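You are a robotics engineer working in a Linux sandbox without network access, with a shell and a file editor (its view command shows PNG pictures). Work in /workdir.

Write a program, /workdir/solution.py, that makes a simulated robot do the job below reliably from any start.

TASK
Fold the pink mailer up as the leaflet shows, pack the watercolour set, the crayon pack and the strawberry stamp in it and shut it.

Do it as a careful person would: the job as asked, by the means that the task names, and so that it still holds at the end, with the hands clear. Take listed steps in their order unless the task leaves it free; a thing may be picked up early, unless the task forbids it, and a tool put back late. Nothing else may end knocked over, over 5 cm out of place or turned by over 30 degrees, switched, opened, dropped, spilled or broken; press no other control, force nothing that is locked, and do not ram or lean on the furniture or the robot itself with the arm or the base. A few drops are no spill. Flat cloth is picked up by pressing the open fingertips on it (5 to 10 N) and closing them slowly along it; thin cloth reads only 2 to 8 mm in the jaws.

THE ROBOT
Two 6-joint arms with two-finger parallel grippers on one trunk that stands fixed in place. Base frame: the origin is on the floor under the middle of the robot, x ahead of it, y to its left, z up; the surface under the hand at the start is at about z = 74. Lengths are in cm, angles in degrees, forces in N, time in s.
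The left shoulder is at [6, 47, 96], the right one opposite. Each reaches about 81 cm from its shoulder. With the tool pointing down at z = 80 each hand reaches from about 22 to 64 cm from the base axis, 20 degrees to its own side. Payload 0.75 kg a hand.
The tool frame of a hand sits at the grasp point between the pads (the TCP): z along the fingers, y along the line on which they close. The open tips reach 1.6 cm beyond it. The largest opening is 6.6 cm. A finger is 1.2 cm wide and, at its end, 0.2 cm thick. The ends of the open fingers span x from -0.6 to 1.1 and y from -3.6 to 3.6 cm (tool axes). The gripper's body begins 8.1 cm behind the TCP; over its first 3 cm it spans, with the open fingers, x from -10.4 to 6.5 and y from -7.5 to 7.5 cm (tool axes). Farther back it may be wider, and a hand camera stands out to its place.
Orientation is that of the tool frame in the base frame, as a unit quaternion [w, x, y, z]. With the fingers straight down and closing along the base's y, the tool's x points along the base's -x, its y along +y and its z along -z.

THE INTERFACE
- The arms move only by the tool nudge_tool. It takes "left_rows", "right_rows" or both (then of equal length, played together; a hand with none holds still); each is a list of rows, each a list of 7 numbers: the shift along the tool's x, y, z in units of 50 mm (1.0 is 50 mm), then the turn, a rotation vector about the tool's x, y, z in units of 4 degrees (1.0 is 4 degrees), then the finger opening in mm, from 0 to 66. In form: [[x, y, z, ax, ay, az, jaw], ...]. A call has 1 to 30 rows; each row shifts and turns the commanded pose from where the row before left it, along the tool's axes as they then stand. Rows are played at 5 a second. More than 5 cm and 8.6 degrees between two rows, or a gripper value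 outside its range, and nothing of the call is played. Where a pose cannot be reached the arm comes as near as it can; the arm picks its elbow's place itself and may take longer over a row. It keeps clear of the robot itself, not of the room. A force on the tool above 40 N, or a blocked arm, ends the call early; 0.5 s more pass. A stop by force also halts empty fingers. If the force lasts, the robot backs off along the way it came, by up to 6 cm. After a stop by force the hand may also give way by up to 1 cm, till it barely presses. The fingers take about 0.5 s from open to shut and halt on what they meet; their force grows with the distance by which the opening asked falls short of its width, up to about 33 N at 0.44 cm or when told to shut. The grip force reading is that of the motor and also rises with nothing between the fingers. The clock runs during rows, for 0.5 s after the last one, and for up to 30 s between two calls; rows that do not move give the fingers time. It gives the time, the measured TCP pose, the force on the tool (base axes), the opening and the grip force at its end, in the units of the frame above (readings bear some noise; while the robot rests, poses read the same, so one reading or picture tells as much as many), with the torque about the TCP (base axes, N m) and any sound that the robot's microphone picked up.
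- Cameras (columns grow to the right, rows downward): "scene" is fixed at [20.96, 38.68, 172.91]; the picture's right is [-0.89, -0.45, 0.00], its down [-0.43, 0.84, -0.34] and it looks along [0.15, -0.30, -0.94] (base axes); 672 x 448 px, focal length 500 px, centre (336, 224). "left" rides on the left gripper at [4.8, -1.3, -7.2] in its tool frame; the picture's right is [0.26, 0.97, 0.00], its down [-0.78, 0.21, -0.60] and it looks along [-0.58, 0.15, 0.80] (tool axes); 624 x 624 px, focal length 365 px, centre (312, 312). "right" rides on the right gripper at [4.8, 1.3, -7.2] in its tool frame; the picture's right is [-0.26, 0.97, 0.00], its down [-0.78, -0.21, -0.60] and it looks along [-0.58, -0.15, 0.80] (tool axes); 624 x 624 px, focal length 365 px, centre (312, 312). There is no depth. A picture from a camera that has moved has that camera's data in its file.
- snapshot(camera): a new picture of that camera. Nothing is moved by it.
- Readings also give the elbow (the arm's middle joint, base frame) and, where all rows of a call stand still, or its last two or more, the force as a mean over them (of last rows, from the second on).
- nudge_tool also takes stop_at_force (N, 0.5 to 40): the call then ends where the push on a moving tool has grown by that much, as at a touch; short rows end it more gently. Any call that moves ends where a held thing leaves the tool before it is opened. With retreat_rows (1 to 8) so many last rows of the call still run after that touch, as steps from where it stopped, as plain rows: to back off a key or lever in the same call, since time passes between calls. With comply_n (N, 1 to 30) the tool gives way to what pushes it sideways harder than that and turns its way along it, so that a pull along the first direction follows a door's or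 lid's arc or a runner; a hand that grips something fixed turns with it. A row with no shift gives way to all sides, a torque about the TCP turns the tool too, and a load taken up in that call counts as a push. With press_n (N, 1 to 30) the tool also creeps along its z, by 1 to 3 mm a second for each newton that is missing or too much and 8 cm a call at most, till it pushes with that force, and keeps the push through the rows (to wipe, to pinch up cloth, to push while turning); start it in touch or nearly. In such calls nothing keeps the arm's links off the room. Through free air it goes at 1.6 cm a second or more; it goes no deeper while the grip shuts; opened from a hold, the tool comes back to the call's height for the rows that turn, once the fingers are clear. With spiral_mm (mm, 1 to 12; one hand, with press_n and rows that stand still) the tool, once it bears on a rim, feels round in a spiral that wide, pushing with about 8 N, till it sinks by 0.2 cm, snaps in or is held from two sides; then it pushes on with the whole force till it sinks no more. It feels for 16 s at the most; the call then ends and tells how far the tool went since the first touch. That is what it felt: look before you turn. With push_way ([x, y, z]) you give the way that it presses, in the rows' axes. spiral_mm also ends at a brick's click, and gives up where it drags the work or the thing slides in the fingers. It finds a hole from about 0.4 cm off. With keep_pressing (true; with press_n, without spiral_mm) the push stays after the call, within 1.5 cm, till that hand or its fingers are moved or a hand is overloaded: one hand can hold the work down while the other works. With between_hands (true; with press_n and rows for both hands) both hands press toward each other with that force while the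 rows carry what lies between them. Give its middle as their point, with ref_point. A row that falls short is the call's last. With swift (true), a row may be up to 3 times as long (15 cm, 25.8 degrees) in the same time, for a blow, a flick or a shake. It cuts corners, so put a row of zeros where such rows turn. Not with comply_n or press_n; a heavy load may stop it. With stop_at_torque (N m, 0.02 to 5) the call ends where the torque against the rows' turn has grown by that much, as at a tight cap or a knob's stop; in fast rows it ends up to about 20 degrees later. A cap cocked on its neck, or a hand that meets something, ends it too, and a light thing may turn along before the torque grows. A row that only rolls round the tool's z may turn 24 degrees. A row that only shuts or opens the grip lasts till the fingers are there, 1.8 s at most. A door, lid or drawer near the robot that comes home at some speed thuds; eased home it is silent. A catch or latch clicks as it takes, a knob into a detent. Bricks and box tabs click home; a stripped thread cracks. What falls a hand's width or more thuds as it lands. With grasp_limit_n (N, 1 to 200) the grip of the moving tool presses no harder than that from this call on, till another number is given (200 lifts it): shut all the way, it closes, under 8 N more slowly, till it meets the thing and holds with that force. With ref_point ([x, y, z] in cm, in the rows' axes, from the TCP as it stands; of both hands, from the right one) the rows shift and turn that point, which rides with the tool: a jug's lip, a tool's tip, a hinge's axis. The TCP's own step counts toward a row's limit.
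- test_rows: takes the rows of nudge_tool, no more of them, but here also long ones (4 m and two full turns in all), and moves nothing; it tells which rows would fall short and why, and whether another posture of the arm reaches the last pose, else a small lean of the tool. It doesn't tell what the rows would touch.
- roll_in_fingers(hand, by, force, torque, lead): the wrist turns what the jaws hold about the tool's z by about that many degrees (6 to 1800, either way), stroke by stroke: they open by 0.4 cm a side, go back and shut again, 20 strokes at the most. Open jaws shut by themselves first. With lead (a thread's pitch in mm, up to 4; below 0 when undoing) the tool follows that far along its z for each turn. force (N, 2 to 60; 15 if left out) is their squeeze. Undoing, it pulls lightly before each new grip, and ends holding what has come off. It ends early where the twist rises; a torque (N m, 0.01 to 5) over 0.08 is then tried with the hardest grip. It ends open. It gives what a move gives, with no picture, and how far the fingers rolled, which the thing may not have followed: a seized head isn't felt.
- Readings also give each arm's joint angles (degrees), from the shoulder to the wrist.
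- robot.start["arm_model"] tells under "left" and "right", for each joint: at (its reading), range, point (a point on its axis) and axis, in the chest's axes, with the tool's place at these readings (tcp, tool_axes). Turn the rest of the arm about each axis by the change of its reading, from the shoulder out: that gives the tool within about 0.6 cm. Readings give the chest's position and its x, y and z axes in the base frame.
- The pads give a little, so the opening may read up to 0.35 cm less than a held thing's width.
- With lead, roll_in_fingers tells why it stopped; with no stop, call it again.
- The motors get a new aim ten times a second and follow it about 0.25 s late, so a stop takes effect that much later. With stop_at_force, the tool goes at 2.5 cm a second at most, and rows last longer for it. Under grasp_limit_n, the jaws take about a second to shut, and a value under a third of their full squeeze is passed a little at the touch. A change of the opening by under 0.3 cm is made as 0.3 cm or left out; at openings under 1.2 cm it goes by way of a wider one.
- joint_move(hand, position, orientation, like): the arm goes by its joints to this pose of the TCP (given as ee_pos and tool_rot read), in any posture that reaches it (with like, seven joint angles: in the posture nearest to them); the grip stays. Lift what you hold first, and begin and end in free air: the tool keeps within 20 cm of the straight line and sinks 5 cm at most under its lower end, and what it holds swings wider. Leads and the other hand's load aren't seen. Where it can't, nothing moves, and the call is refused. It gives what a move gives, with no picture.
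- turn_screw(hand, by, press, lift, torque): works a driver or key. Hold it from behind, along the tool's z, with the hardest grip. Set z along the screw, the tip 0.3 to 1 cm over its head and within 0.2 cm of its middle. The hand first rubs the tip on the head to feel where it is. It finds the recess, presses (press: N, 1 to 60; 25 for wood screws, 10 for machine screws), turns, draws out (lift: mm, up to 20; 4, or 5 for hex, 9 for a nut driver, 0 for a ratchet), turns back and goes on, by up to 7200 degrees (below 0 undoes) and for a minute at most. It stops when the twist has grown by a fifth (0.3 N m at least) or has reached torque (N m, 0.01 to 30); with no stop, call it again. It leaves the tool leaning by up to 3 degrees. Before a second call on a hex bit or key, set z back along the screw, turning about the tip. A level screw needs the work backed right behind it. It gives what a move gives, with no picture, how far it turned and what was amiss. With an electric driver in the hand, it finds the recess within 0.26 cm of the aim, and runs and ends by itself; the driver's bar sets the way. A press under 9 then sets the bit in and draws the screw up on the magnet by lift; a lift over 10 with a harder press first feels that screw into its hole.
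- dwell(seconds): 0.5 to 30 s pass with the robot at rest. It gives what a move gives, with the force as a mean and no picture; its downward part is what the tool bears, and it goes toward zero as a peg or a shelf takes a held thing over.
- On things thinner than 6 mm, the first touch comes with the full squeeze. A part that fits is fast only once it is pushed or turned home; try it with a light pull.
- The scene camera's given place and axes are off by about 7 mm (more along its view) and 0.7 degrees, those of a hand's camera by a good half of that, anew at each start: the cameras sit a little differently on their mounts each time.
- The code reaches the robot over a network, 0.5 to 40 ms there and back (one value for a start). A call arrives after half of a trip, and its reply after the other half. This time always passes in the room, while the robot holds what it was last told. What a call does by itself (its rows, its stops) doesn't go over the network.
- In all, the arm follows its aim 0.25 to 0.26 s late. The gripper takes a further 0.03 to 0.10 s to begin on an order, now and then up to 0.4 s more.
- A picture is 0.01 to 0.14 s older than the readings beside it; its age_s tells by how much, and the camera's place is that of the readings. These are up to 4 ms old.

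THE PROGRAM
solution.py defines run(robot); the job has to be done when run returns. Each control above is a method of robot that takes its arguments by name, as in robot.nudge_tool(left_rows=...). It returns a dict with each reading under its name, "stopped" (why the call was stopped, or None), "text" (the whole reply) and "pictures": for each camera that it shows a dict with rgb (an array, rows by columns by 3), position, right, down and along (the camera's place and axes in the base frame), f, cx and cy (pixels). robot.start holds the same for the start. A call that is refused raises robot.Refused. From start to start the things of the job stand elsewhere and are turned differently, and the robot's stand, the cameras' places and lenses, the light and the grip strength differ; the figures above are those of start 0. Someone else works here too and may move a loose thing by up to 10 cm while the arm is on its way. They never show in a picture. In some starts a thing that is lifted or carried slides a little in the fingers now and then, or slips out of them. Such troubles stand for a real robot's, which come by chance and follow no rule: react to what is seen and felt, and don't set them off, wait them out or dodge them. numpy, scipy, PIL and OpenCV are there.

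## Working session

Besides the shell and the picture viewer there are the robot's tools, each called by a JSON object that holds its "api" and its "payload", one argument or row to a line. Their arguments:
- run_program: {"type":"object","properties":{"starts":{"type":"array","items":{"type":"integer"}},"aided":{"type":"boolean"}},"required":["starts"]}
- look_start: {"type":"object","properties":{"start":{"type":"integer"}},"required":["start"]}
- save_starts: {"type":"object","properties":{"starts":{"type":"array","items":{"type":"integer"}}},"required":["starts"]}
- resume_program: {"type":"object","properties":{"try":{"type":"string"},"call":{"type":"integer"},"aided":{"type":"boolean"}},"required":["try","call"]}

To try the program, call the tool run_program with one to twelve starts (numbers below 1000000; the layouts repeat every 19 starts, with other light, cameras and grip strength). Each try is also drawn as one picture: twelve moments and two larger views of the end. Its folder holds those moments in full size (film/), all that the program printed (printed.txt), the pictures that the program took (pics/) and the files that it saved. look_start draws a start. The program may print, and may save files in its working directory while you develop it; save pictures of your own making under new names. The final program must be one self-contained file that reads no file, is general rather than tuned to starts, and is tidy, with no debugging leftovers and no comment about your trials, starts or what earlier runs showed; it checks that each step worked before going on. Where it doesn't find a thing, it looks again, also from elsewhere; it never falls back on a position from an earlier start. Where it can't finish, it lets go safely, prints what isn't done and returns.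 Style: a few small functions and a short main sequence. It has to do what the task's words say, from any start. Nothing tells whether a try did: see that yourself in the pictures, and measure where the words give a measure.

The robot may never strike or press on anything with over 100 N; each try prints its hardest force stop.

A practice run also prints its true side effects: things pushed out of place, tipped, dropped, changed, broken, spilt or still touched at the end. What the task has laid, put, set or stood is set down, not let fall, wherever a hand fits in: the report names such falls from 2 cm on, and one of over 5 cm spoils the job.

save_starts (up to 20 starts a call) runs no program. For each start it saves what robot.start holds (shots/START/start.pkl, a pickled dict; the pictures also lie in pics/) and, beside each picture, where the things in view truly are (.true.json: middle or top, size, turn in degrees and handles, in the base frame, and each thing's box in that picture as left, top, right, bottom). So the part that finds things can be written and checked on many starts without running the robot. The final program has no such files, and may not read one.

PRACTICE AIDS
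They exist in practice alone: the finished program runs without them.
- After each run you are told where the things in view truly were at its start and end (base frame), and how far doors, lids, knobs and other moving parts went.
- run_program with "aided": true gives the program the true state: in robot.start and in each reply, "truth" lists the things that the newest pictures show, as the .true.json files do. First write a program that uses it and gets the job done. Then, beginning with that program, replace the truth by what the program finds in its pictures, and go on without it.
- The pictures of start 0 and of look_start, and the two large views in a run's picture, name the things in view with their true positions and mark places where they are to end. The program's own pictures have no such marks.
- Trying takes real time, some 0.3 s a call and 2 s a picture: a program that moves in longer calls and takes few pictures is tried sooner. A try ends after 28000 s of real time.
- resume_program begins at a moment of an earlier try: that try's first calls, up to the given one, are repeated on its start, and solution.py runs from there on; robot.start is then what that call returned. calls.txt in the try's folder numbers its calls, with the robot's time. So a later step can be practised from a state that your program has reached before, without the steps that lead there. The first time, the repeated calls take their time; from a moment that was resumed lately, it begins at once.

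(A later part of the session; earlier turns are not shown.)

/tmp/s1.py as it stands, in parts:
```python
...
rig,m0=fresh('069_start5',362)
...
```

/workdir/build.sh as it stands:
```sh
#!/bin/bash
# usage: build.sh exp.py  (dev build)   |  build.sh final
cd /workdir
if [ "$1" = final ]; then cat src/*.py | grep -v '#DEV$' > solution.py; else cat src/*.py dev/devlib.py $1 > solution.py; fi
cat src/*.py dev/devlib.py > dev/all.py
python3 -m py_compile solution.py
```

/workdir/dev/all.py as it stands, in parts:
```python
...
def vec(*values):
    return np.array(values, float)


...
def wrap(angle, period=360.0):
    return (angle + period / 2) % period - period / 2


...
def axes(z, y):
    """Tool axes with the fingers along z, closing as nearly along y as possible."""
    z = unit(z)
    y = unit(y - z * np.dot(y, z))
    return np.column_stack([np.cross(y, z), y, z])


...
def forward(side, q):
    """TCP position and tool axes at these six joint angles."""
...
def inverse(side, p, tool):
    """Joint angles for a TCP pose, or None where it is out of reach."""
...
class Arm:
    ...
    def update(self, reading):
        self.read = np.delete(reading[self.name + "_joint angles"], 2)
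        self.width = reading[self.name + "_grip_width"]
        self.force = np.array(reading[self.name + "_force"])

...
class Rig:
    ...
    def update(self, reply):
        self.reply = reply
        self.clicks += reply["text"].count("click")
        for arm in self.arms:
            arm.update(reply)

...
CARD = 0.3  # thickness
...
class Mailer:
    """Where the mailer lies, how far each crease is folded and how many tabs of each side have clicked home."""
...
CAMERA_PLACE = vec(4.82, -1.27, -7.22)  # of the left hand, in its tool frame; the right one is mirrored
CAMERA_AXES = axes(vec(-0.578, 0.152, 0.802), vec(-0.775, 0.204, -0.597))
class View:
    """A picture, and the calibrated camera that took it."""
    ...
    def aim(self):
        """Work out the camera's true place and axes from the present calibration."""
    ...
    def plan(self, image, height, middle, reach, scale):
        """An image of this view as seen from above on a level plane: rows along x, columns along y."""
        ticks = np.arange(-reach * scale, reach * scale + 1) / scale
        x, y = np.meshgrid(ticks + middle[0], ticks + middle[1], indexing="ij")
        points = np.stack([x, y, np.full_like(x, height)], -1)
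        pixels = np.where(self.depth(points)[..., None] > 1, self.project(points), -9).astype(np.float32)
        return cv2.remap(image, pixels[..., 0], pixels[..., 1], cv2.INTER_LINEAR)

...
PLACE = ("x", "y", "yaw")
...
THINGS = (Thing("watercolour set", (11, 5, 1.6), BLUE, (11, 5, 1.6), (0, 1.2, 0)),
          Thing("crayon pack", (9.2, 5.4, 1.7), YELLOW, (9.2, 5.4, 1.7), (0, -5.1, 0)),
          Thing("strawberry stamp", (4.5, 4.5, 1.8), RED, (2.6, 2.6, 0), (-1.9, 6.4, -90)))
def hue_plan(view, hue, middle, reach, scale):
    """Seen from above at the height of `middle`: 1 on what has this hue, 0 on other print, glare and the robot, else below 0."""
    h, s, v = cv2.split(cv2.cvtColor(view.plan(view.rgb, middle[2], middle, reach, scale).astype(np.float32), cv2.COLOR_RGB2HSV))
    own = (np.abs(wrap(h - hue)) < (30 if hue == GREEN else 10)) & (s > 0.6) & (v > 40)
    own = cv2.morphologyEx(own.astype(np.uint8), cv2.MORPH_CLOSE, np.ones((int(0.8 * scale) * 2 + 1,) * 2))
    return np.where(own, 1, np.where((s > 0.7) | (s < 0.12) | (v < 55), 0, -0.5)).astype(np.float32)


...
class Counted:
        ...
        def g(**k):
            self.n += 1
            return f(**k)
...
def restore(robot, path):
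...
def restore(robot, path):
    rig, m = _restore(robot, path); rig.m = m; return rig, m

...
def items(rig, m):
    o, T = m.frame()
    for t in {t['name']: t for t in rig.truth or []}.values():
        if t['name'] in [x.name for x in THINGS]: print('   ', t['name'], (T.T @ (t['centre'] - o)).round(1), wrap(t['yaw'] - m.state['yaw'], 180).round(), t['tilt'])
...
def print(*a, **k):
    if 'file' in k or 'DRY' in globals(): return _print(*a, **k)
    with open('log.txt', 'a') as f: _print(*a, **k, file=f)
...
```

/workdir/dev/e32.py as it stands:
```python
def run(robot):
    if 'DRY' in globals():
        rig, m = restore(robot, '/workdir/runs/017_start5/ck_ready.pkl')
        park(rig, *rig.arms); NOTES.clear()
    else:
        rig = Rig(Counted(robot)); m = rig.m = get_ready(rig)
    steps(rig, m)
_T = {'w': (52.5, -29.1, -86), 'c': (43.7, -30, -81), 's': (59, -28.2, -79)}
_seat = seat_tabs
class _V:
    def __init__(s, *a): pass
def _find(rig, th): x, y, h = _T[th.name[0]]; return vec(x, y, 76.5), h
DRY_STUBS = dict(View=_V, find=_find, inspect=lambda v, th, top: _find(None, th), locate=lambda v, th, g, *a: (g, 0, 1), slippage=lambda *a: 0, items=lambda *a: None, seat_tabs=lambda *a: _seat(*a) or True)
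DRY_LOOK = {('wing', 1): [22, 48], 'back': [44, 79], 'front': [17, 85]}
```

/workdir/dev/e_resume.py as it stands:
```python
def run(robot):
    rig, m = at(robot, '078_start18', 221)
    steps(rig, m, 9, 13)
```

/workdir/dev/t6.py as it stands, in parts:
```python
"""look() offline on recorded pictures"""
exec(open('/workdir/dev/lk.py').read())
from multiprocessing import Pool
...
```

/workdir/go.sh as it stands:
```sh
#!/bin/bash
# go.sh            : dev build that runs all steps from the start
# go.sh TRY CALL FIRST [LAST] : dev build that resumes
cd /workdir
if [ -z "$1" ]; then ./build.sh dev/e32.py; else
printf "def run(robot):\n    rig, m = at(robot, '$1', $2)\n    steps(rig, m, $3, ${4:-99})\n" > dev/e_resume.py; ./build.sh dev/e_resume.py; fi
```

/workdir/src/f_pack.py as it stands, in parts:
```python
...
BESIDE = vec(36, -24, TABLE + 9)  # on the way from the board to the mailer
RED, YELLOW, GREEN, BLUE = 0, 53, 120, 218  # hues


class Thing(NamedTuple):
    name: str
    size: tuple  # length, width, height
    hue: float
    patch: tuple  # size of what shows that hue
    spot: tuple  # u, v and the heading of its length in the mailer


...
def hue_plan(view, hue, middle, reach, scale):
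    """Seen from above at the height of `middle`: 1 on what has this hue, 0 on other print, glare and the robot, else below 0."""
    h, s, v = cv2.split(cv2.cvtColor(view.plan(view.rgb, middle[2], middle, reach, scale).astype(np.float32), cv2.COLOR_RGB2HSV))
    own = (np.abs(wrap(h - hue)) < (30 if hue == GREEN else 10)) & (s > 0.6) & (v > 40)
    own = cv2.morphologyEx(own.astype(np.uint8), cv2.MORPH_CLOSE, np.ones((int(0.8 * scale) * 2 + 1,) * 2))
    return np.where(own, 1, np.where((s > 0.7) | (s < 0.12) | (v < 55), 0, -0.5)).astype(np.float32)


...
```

View /tmp/v.png

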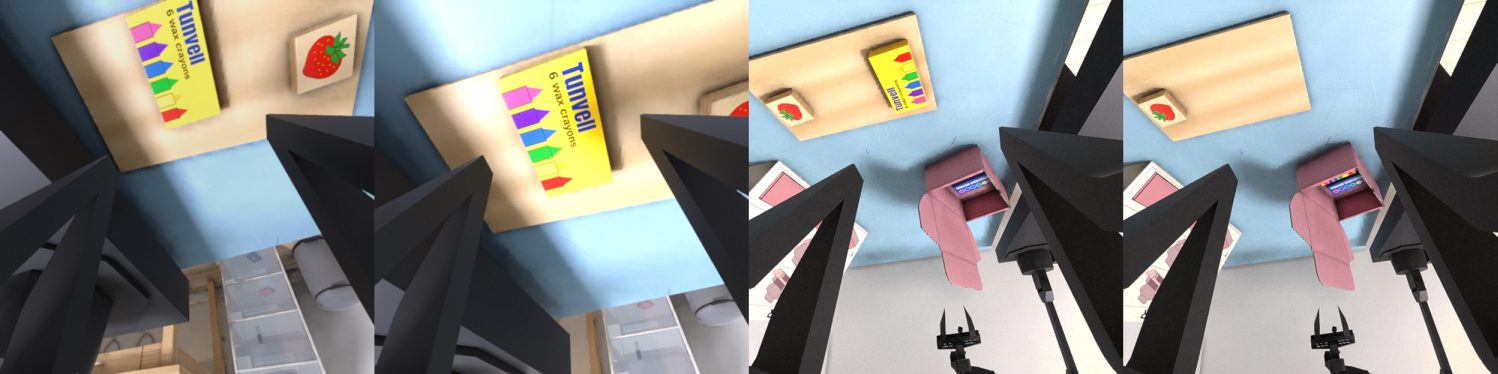

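```bash
cd /workdir; cat runs/086_start13/pics/457_right.json | head -c 600; echo; cat > dev/packset.py <<'E'
"""collects inspect and packed views of earlier runs"""
import sys, os, glob, json, re, pickle
os.chdir('/workdir'); g = {'__name__': 'x', 'DRY': True}
exec(open('dev/all.py').read(), g); globals().update({k: v for k, v in g.items() if not k.startswith('__')})
def load(d):
    S = pickle.load(open(d + '/states.pkl', 'rb')); pickle.dump(S[max(S)], open('/tmp/_p.pkl', 'wb')); rig, m = restore(None, '/tmp/_p.pkl')
    ins, pk = [], []
    for f in sorted(glob.glob(d + '/pics/*_right.json')):
        j = json.load(open(f)); A = axes(j['along'], np.array(j['down'])); mirror = vec(1, -1, 1)
        tool = A @ (CAMERA_AXES * mirror[:, None] * vec(-1, 1, 1)).T; p = np.array(j['position']) - tool @ (CAMERA_PLACE * mirror)
        v = View.__new__(View); v.rig, v.arm, v.f, v.centre, v.read, v.file = rig, rig.right, j['f'], vec(j['cx'], j['cy']) - 0.5, inverse(-1, p, tool), f[:-4] + 'png'
        if v.read is None or int(f.split('/')[-1][:3]) < 250: continue
        v.aim(); p, tool = forward(-1, v.read + rig.right.offset)
        if tool[2, 2] < -0.995 and p[1] < -15 and (abs(p[2] - 90.75) < 1.5 or abs(p[2] - 83.75) < 1.5): ins.append(v)
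        elif abs(tool[2, 2] + 0.966) < 0.012 and abs(p[2] - 88) < 1.5 and p[1] > -8: pk.append(v)
    out, th, frame = [], None, None; L = open(d + '/log.txt').read().split('\n'); ni = sum(l.startswith('inspect') for l in L); npk = sum(l.startswith('packed') for l in L)
    if len(ins) != 2 * ni or len(pk) != npk: print('skip', d, len(ins), ni, len(pk), npk); return []
    for i, l in enumerate(L):
        if l.startswith('=='): th = next((t for t in THINGS if t.name in l), None)
        if l.startswith('[look]'): frame = [float(re.search(f' {k}=(-?[\\d.]+)', l)[1]) for k in PLACE]
        if l.startswith('find'): guess = vec(*map(float, re.search(r'\[(.*)\]', l)[1].split()))
        if l.startswith('inspect'): out.append(('inspect', d, th.name, [ins.pop(0), ins.pop(0)], guess, l))
        if l.startswith('packed'):
            t = next((x for x in L[i + 1:i + 4] if th.name in x and x.startswith('    ')), '')
            out.append(('packed', d, th.name, [pk.pop(0)], frame, l + ' true' + t[len(th.name) + 4:]))
    return out
def dataset(*pats):
    out = [x for p in pats for d in sorted(glob.glob(f'runs/{p}_start*')) if os.path.exists(d + '/log.txt') and 'inspect' in open(d + '/log.txt').read() for x in load(d)]
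    for x in out:
        for v in x[3]: v.rgb = cv2.imread(v.file)[..., ::-1].copy()
    return out
if __name__ == '__main__':
    seen = set()
    for kind, d, name, views, guess, line in dataset(*sys.argv[1:]):
        if (kind, d, name) in seen: continue
        seen.add((kind, d, name)); th = next(t for t in THINGS if t.name == name)
        if kind == 'inspect': top, h, s = g['locate'](views, th, guess, 4); print(d[5:], name[:5], line[:60], '->', top[:2].round(2), h, round(s, 2))
        else:
            o, T = Mailer(*guess).frame(); top, h, s = g['locate'](views, th, o + (CARD + th.size[2]) * Z, 10, range(0, 180, 6), 5); print(d[5:], name[:5], line[:70], '->', (T.T @ (top - o))[:2].round(1), round(s, 2))
E
python3 dev/packset.py 085 086 2>&1 | sort -k3,3 -k2,2 -s | cut -c1-140 > /tmp/old.txt; cat /tmp/old.txt
```

```text
{"position": [31.09, -28.01, 98.18], "right": [0.9195, -0.3929, -0.0105], "down": [-0.3186, -0.7606, 0.5657], "along": [-0.2303, -0.5168, -0.8246], "f": 364.7, "cx": 312.0, "cy": 312.0, "age_s": 0.107}
skip runs/086_start16 6 4 4 4
skip runs/086_start3 6 4 4 4
085_start0 crayo inspect [ 53.83 -28.92  76.6 ] 69 0.95 -> [ 53.68 -28.82] 69 0.97
085_start12 crayo inspect [ 42.12 -28.    76.6 ] 108 0.97 -> [ 42.25 -27.88] 108 0.99
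085_start8 crayo inspect [ 38.12 -23.    76.6 ] 156 0.97 -> [ 38.25 -23.  ] 156 0.98
085_start9 crayo inspect [ 41.46 -40.04  76.6 ] 156 0.92 -> [ 41.68 -40.2 ] 156 0.95
086_start1 crayo inspect [ 57.12 -28.25  76.6 ] 87 1.01 -> [ 57.12 -28.  ] 87 1.04
086_start12 crayo inspect [ 42.33 -28.12  76.6 ] 108 0.98 -> [ 42.42 -28.  ] 108 1.0
086_start13 crayo inspect [ 29.46 -30.83  76.6 ] 78 0.03 -> [ 29.3 -30.8] 78 0.02
086_start15 crayo inspect [ 35.54 -26.46  76.6 ] 81 0.96 -> [ 35.45 -26.42] 81 0.97
086_start17 crayo inspect [ 47.79 -34.46  76.6 ] 63 0.94 -> [ 47.82 -34.55] 63 0.96
086_start5 crayo inspect [ 43.21 -30.46  76.6 ] 99 0.93 -> [ 43.3  -30.68] 99 0.95
086_start6 crayo inspect [ 37.04 -22.88  76.6 ] 9 0.67 -> [ 36.83 -22.88] 9 0.68
085_start0 straw inspect [ 37.75 -21.92  76.7 ] 42 1.03 -> [ 37.75 -21.95] 57 1.02
085_start8 straw inspect [ 29.62 -38.21  76.7 ] 42 1.01 -> [ 29.62 -38.17] 36 1.03
085_start9 straw inspect [ 49.29 -24.46  76.7 ] 48 1.04 -> [ 49.45 -24.68] 48 1.04
086_start1 straw inspect [ 48.58 -30.38  76.7 ] 72 0.93 -> [ 48.55 -30.12] 72 0.94
086_start12 straw inspect [ 55.46 -23.    76.7 ] 69 0.93 -> [ 55.55 -22.88] 69 0.94
086_start15 straw inspect [ 52.58 -30.    76.7 ] 60 1.0 -> [ 52.55 -30.  ] 60 0.99
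086_start17 straw inspect [ 32.54 -25.75  76.7 ] 36 1.04 -> [ 32.58 -26.  ] 42 1.03
086_start5 straw inspect [ 60.62 -28.79  76.7 ] 69 0.9 -> [ 60.62 -28.95] 69 0.91
086_start6 straw inspect [ 38.62 -40.04  76.7 ] 57 0.85 -> [ 38.5 -40.2] 69 0.88
085_start0 water inspect [ 45.75 -25.42  76.5 ] 63 0.87 -> [ 45.62 -25.45] 63 0.89
085_start12 water inspect [ 50.58 -25.42  76.5 ] 102 0.94 -> [ 50.68 -25.45] 102 0.95
085_start8 water inspect [ 33.92 -30.58  76.5 ] 150 0.94 -> [ 33.95 -30.68] 147 0.95
085_start9 water inspect [ 45.46 -32.25  76.5 ] 153 0.85 -> [ 45.55 -32.38] 153 0.87
086_start1 water inspect [ 57.25 -29.67  76.5 ] 93 0.95 -> [ 57.25 -29.58] 93 0.97
086_start12 water inspect [ 50.79 -25.54  76.5 ] 102 0.94 -> [ 50.82 -25.45] 102 0.95
086_start13 water inspect [ 31.67 -34.25  76.5 ] 78 0.83 -> [ 31.58 -34.25] 78 0.85
086_start15 water inspect [ 44.21 -28.08  76.5 ] 75 0.9 -> [ 44.18 -28.05] 75 0.91
086_start17 water inspect [ 40.33 -30.12  76.5 ] 60 0.89 -> [ 40.17 -30.25] 57 0.9
086_start5 water inspect [ 52.04 -29.5   76.5 ] 93 0.88 -> [ 51.95 -29.62] 96 0.89
086_start6 water inspect [ 37.79 -31.46  76.5 ] 6 0.89 -> [ 37.58 -31.55] 3 0.91
085_start0 crayo packed [ 0.2 -5.6  2. ] 0.67 true [-0.  -5.4  1.1] -2.0 0 -> [ 0.3 -5.4] 0.69
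085_start12 crayo packed [ 0.2 -5.6  2. ] 0.85 true [ 0.6 -5.5  1.1] 1.0 0 -> [ 0.2 -5.6] 0.85
085_start8 crayo packed [-0.1 -5.5  2. ] 0.77 true [-0.1 -5.9  1.1] -2.0 0 -> [-0.1 -5.6] 0.79
085_start9 crayo packed [ 0.2 -5.5  2. ] 0.82 true [-0.1 -5.7  1.1] 1.0 0 -> [ 0.2 -5.7] 0.82
086_start1 crayo packed [ 0.1 -5.7  2. ] 0.68 true [-0.2 -5.7  1.1] 1.0 0 -> [ 0.2 -5.5] 0.67
086_start12 crayo packed [ 0.2 -5.6  2. ] 0.86 true [ 0.7 -5.4  1.1] 1.0 0 -> [ 0.5 -5.5] 0.87
086_start15 crayo packed [ 0.2 -5.6  2. ] 0.82 true [-0.  -5.5  1.1] 1.0 0 -> [ 0.2 -5.6] 0.82
086_start17 crayo packed [-0.1 -5.6  2. ] 0.73 true [-0.7 -5.5  1.1] -0.0 0 -> [-0.2 -5.8] 0.75
086_start5 crayo packed [-1.9 -5.5  2. ] 0.37 true [ 0.6 -5.5  1.1] 0.0 0 -> [-2.  -5.7] 0.42
086_start6 crayo packed [-0.1 -5.5  2. ] 0.81 true [ 0.  -5.6  1.1] -0.0 0 -> [-0.3 -5.6] 0.82
085_start0 straw packed [-0.8  8.3  2.1] 0.92 true [-1.9  6.7  2. ] -1.0 24 -> [-0.7  8.5] 0.94
085_start8 straw packed [-2.1  6.6  2.1] 0.65 true [-1.5  6.1  2. ] 88.0 27 -> [-1.9  7. ] 0.65
085_start9 straw packed [-1.8  8.4  2.1] 0.83 true [-2.3  6.7  2. ] -90.0 24 -> [-1.4  7.6] 0.84
086_start1 straw packed [-2.3  6.7  2.1] 0.68 true [-2.5  6.2  2. ] -89.0 27 -> [-2.2  7. ] 0.7
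086_start12 straw packed [-1.8  6.4  2.1] 0.69 true [-1.5  6.5  1.2] -87.0 0 -> [-1.4  6.4] 0.71
086_start15 straw packed [-0.3  8.8  2.1] 0.78 true [-2.   6.9  2. ] -1.0 25 -> [-1.4  7. ] 0.66
086_start17 straw packed [-1.8  7.3  2.1] 0.62 true [-2.1  7.   1.8] -1.0 18 -> [-1.8  7.2] 0.69
086_start6 straw packed [-1.9  6.5  2.1] 0.55 true [-1.6  6.5  2. ] -0.0 26 -> [-1.9  7. ] 0.57
085_start0 water packed [0.4 0.9 1.9] 0.86 true [0.3 1.2 1.1] 1.0 0 -> [0.  1.1] 0.88
085_start12 water packed [-0.3  0.8  1.9] 0.88 true [0.4 1.1 1.1] 3.0 0 -> [-0.   0.9] 0.9
085_start8 water packed [0.1 0.8 1.9] 0.86 true [0.5 0.7 1.1] -1.0 0 -> [0.3 0.7] 0.87
085_start9 water packed [ 8.5 -2.   1.9] 0.01 true [ -1.2 -34.9   1.7] -51.0 0 -> [ 7.8 -5. ] 0.02
086_start1 water packed [-0.4  0.6  1.9] 0.89 true [-0.5  0.9  1.1] 1.0 0 -> [0.4 0.9] 0.9
086_start12 water packed [-0.4  0.6  1.9] 0.88 true [0.5 0.9 1.1] 2.0 0 -> [0.2 0.8] 0.9
086_start13 water packed [-0.5  0.9  1.9] 0.83 true [0.1 1.4 1.1] 1.0 0 -> [-0.6  1.1] 0.85
086_start15 water packed [-0.7  1.   1.9] 0.84 true [-0.6  1.2  1.1] 1.0 0 -> [-0.4  1.1] 0.84
086_start17 water packed [-0.4  1.1  1.9] 0.86 true [-0.6  1.4  1.1] -0.0 0 -> [-0.7  1. ] 0.87
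086_start5 water packed [-1.7  1.   1.9] 0.68 true [-1.1  1.4  1.1] 1.0 0 -> [-1.8  0.8] 0.69
086_start6 water packed [-0.5  0.9  1.9] 0.87 true [0.1 1.1 1.1] -2.0 0 -> [-0.5  0.9] 0.89
```

```bash
cd /workdir; python3 - <<'E'
def sub(path, old, new):
    s = open(path).read(); assert s.count(old) == 1, (path, old, s.count(old)); open(path, 'w').write(s.replace(old, new))
sub('src/f_pack.py', '''    own = (np.abs(wrap(h - hue)) < (30 if hue == GREEN else 10)) & (s > 0.6) & (v > 40)
''', '''    own = (s * (1 - np.abs(wrap(h - hue.middle)) / hue.spread) > hue.strength) & (v > 40)
''')
sub('src/f_pack.py', '''RED, YELLOW, GREEN, BLUE = 0, 53, 120, 218  # hues


''', '''

class Hue(NamedTuple):
    middle: float
    spread: float
    strength: float  # the least saturation at the middle


RED, YELLOW, GREEN, BLUE = Hue(2, 35, 0.55), Hue(58, 26, 0.3), Hue(125, 90, 0.45), Hue(219, 35, 0.55)


''')
sub('src/f_pack.py', "    hue: float\n", "    hue: Hue\n")
E
./go.sh; python3 dev/packset.py 085 086 2>&1 | sort -k3,3 -k2,2 -s | cut -c1-140 | awk '{print $1,$2,$3,$(NF-3),$(NF-2),$(NF-1),$NF}' > /tmp/new.txt; awk '{print $(NF-3),$(NF-2),$(NF-1),$NF}' /tmp/old.txt | paste /tmp/new.txt - | sed 's/->//g; s/start//' | column -c 200
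```

```text
bash: column: command not found
```

```bash
cd /workdir; awk '{print "("$NF")"}' /tmp/old.txt | paste -d' ' /tmp/new.txt - | sed 's/->//g; s/start//; s/inspect/i/; s/packed/p/' | paste - - -
```

```text
skip runs/086_16 6 6 4 4 4 (4)	skip runs/086_3 6 6 4 4 4 (4)	085_0 crayo i 53.68 -28.82] 69 1.01 (0.97)
085_12 crayo i 42.25 -27.88] 108 1.01 (0.99)	085_8 crayo i -23. ] 153 1.0 (0.98)	085_9 crayo i -40.2 ] 156 0.97 (0.95)
086_1 crayo i -28. ] 87 1.04 (1.04)	086_12 crayo i -28. ] 108 1.01 (1.0)	086_13 crayo i 28.92 -31.68] 81 0.96 (0.02)
086_15 crayo i 35.45 -26.42] 81 1.01 (0.97)	086_17 crayo i 47.7 -34.67] 63 0.99 (0.96)	086_5 crayo i 43.3 -30.68] 99 0.98 (0.95)
086_6 crayo i 36.83 -22.88] 9 0.82 (0.68)	085_0 straw i 37.75 -21.95] 57 1.03 (1.02)	085_8 straw i 29.62 -38.17] 36 1.02 (1.03)
085_9 straw i 49.45 -24.55] 48 1.04 (1.04)	086_1 straw i 48.55 -30.12] 69 0.94 (0.94)	086_12 straw i 55.55 -22.88] 69 0.94 (0.94)
086_15 straw i -30. ] 60 0.99 (0.99)	086_17 straw i -26. ] 42 1.03 (1.03)	086_5 straw i 60.62 -28.95] 69 0.91 (0.91)
086_6 straw i 38.5 -40.2] 60 0.9 (0.88)	085_0 water i 45.62 -25.45] 63 0.89 (0.89)	085_12 water i 50.68 -25.45] 102 0.95 (0.95)
085_8 water i 33.95 -30.68] 147 0.96 (0.95)	085_9 water i 45.55 -32.38] 153 0.87 (0.87)	086_1 water i 57.25 -29.58] 93 0.97 (0.97)
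086_12 water i 50.82 -25.45] 102 0.96 (0.95)	086_13 water i 31.58 -34.25] 78 0.85 (0.85)	086_15 water i 44.18 -28.05] 75 0.91 (0.91)
086_17 water i 40.17 -30.25] 57 0.9 (0.9)	086_5 water i 51.95 -29.62] 96 0.89 (0.89)	086_6 water i 37.58 -31.55] 3 0.91 (0.91)
085_0 crayo p [ 0.1 -5.4] 0.82 (0.69)	085_12 crayo p [ 0.2 -5.6] 0.91 (0.85)	085_8 crayo p  [-0.1 -5.6] 0.83 (0.79)
085_9 crayo p [ 0.2 -5.7] 0.83 (0.82)	086_1 crayo p [ 0.2 -5.5] 0.87 (0.67)	086_12 crayo p [ 0.5 -5.5] 0.91 (0.87)
086_15 crayo p [ 0.3 -5.4] 0.88 (0.82)	086_17 crayo p  [-0.2 -5.8] 0.8 (0.75)	086_5 crayo p [ 0.2 -5.6] 0.82 (0.42)
086_6 crayo p  [-0.3 -5.6] 0.84 (0.82)	085_0 straw p  [-0.5 8.4] 0.89 (0.94)	085_8 straw p  [-1.9 9.6] 0.91 (0.65)
085_9 straw p  [-2.1 7.1] 0.61 (0.84)	086_1 straw p  [-2.3 6.8] 0.69 (0.7)	086_12 straw p  [-1.7 6.3] 0.71 (0.71)
086_15 straw p  [-1.2 10.3] 0.78 (0.66)	086_17 straw p  [-1.8 7.2] 0.67 (0.69)	086_6 straw p [-1.9 7. ] 0.57 (0.57)
085_0 water p [0.7 1. ] 0.85 (0.88)	085_12 water p  [-0. 0.9] 0.83 (0.9)	085_8 water p  [0.3 0.7] 0.85 (0.87)
085_9 water p 7.8 -5. ] 0.02 (0.02)	086_1 water p  [0.4 0.9] 0.83 (0.9)	086_12 water p  [-0.1 0.7] 0.87 (0.9)
086_13 water p  [-0.6 1.1] 0.79 (0.85)	086_15 water p  [-0.4 1.1] 0.8 (0.84)	086_17 water p [-0.7 1. ] 0.86 (0.87)
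086_5 water p  [-1.8 0.8] 0.64 (0.69)	086_6 water p  [-0.5 0.9] 0.85 (0.89)	
```

```bash
cd /workdir; cat > /tmp/t.py <<'E'
import sys; sys.path.insert(0, '/workdir/dev'); from packset import *
D = [x for x in dataset('085', '086') if x[0] == 'packed' and x[2].startswith('straw')][:6]
rows = []
for kind, d, name, views, guess, line in D:
    v = views[0]; o, T = Mailer(*guess).frame()
    pl = hue_plan(v, RED, o + 2.1 * Z, 14, 8); rgb = v.plan(v.rgb, o[2] + 2.1, o, 14, 8)
    rows.append(np.vstack([rgb[..., ::-1], np.repeat(((pl + 0.5) * 170).astype(np.uint8)[..., None], 3, 2)]))
    hsv = cv2.cvtColor(rgb.astype(np.float32), cv2.COLOR_RGB2HSV); k = pl > 0.5
    print(d, np.histogram(wrap(hsv[..., 0][k]), np.arange(-20, 22, 4))[0])
cv2.imwrite('/tmp/v.png', np.hstack(rows))
E
python3 /tmp/t.py
```

```text
skip runs/086_start16 6 4 4 4
skip runs/086_start3 6 4 4 4
runs/085_start0 [  0   0   0   6  61 674  95  43  31  31]
runs/085_start8 [  0   0   0  12  33 726  77  38  18  14]
runs/085_start9 [  0   0   4   3  51 312  68  37  19  10]
runs/086_start1 [  0   0   0  16 204 550  94  34  15   1]
runs/086_start12 [  2   0   0   2  47 354  44  21  13   4]
runs/086_start15 [  0   0   1   3  23 880 199  40  27  18]
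```

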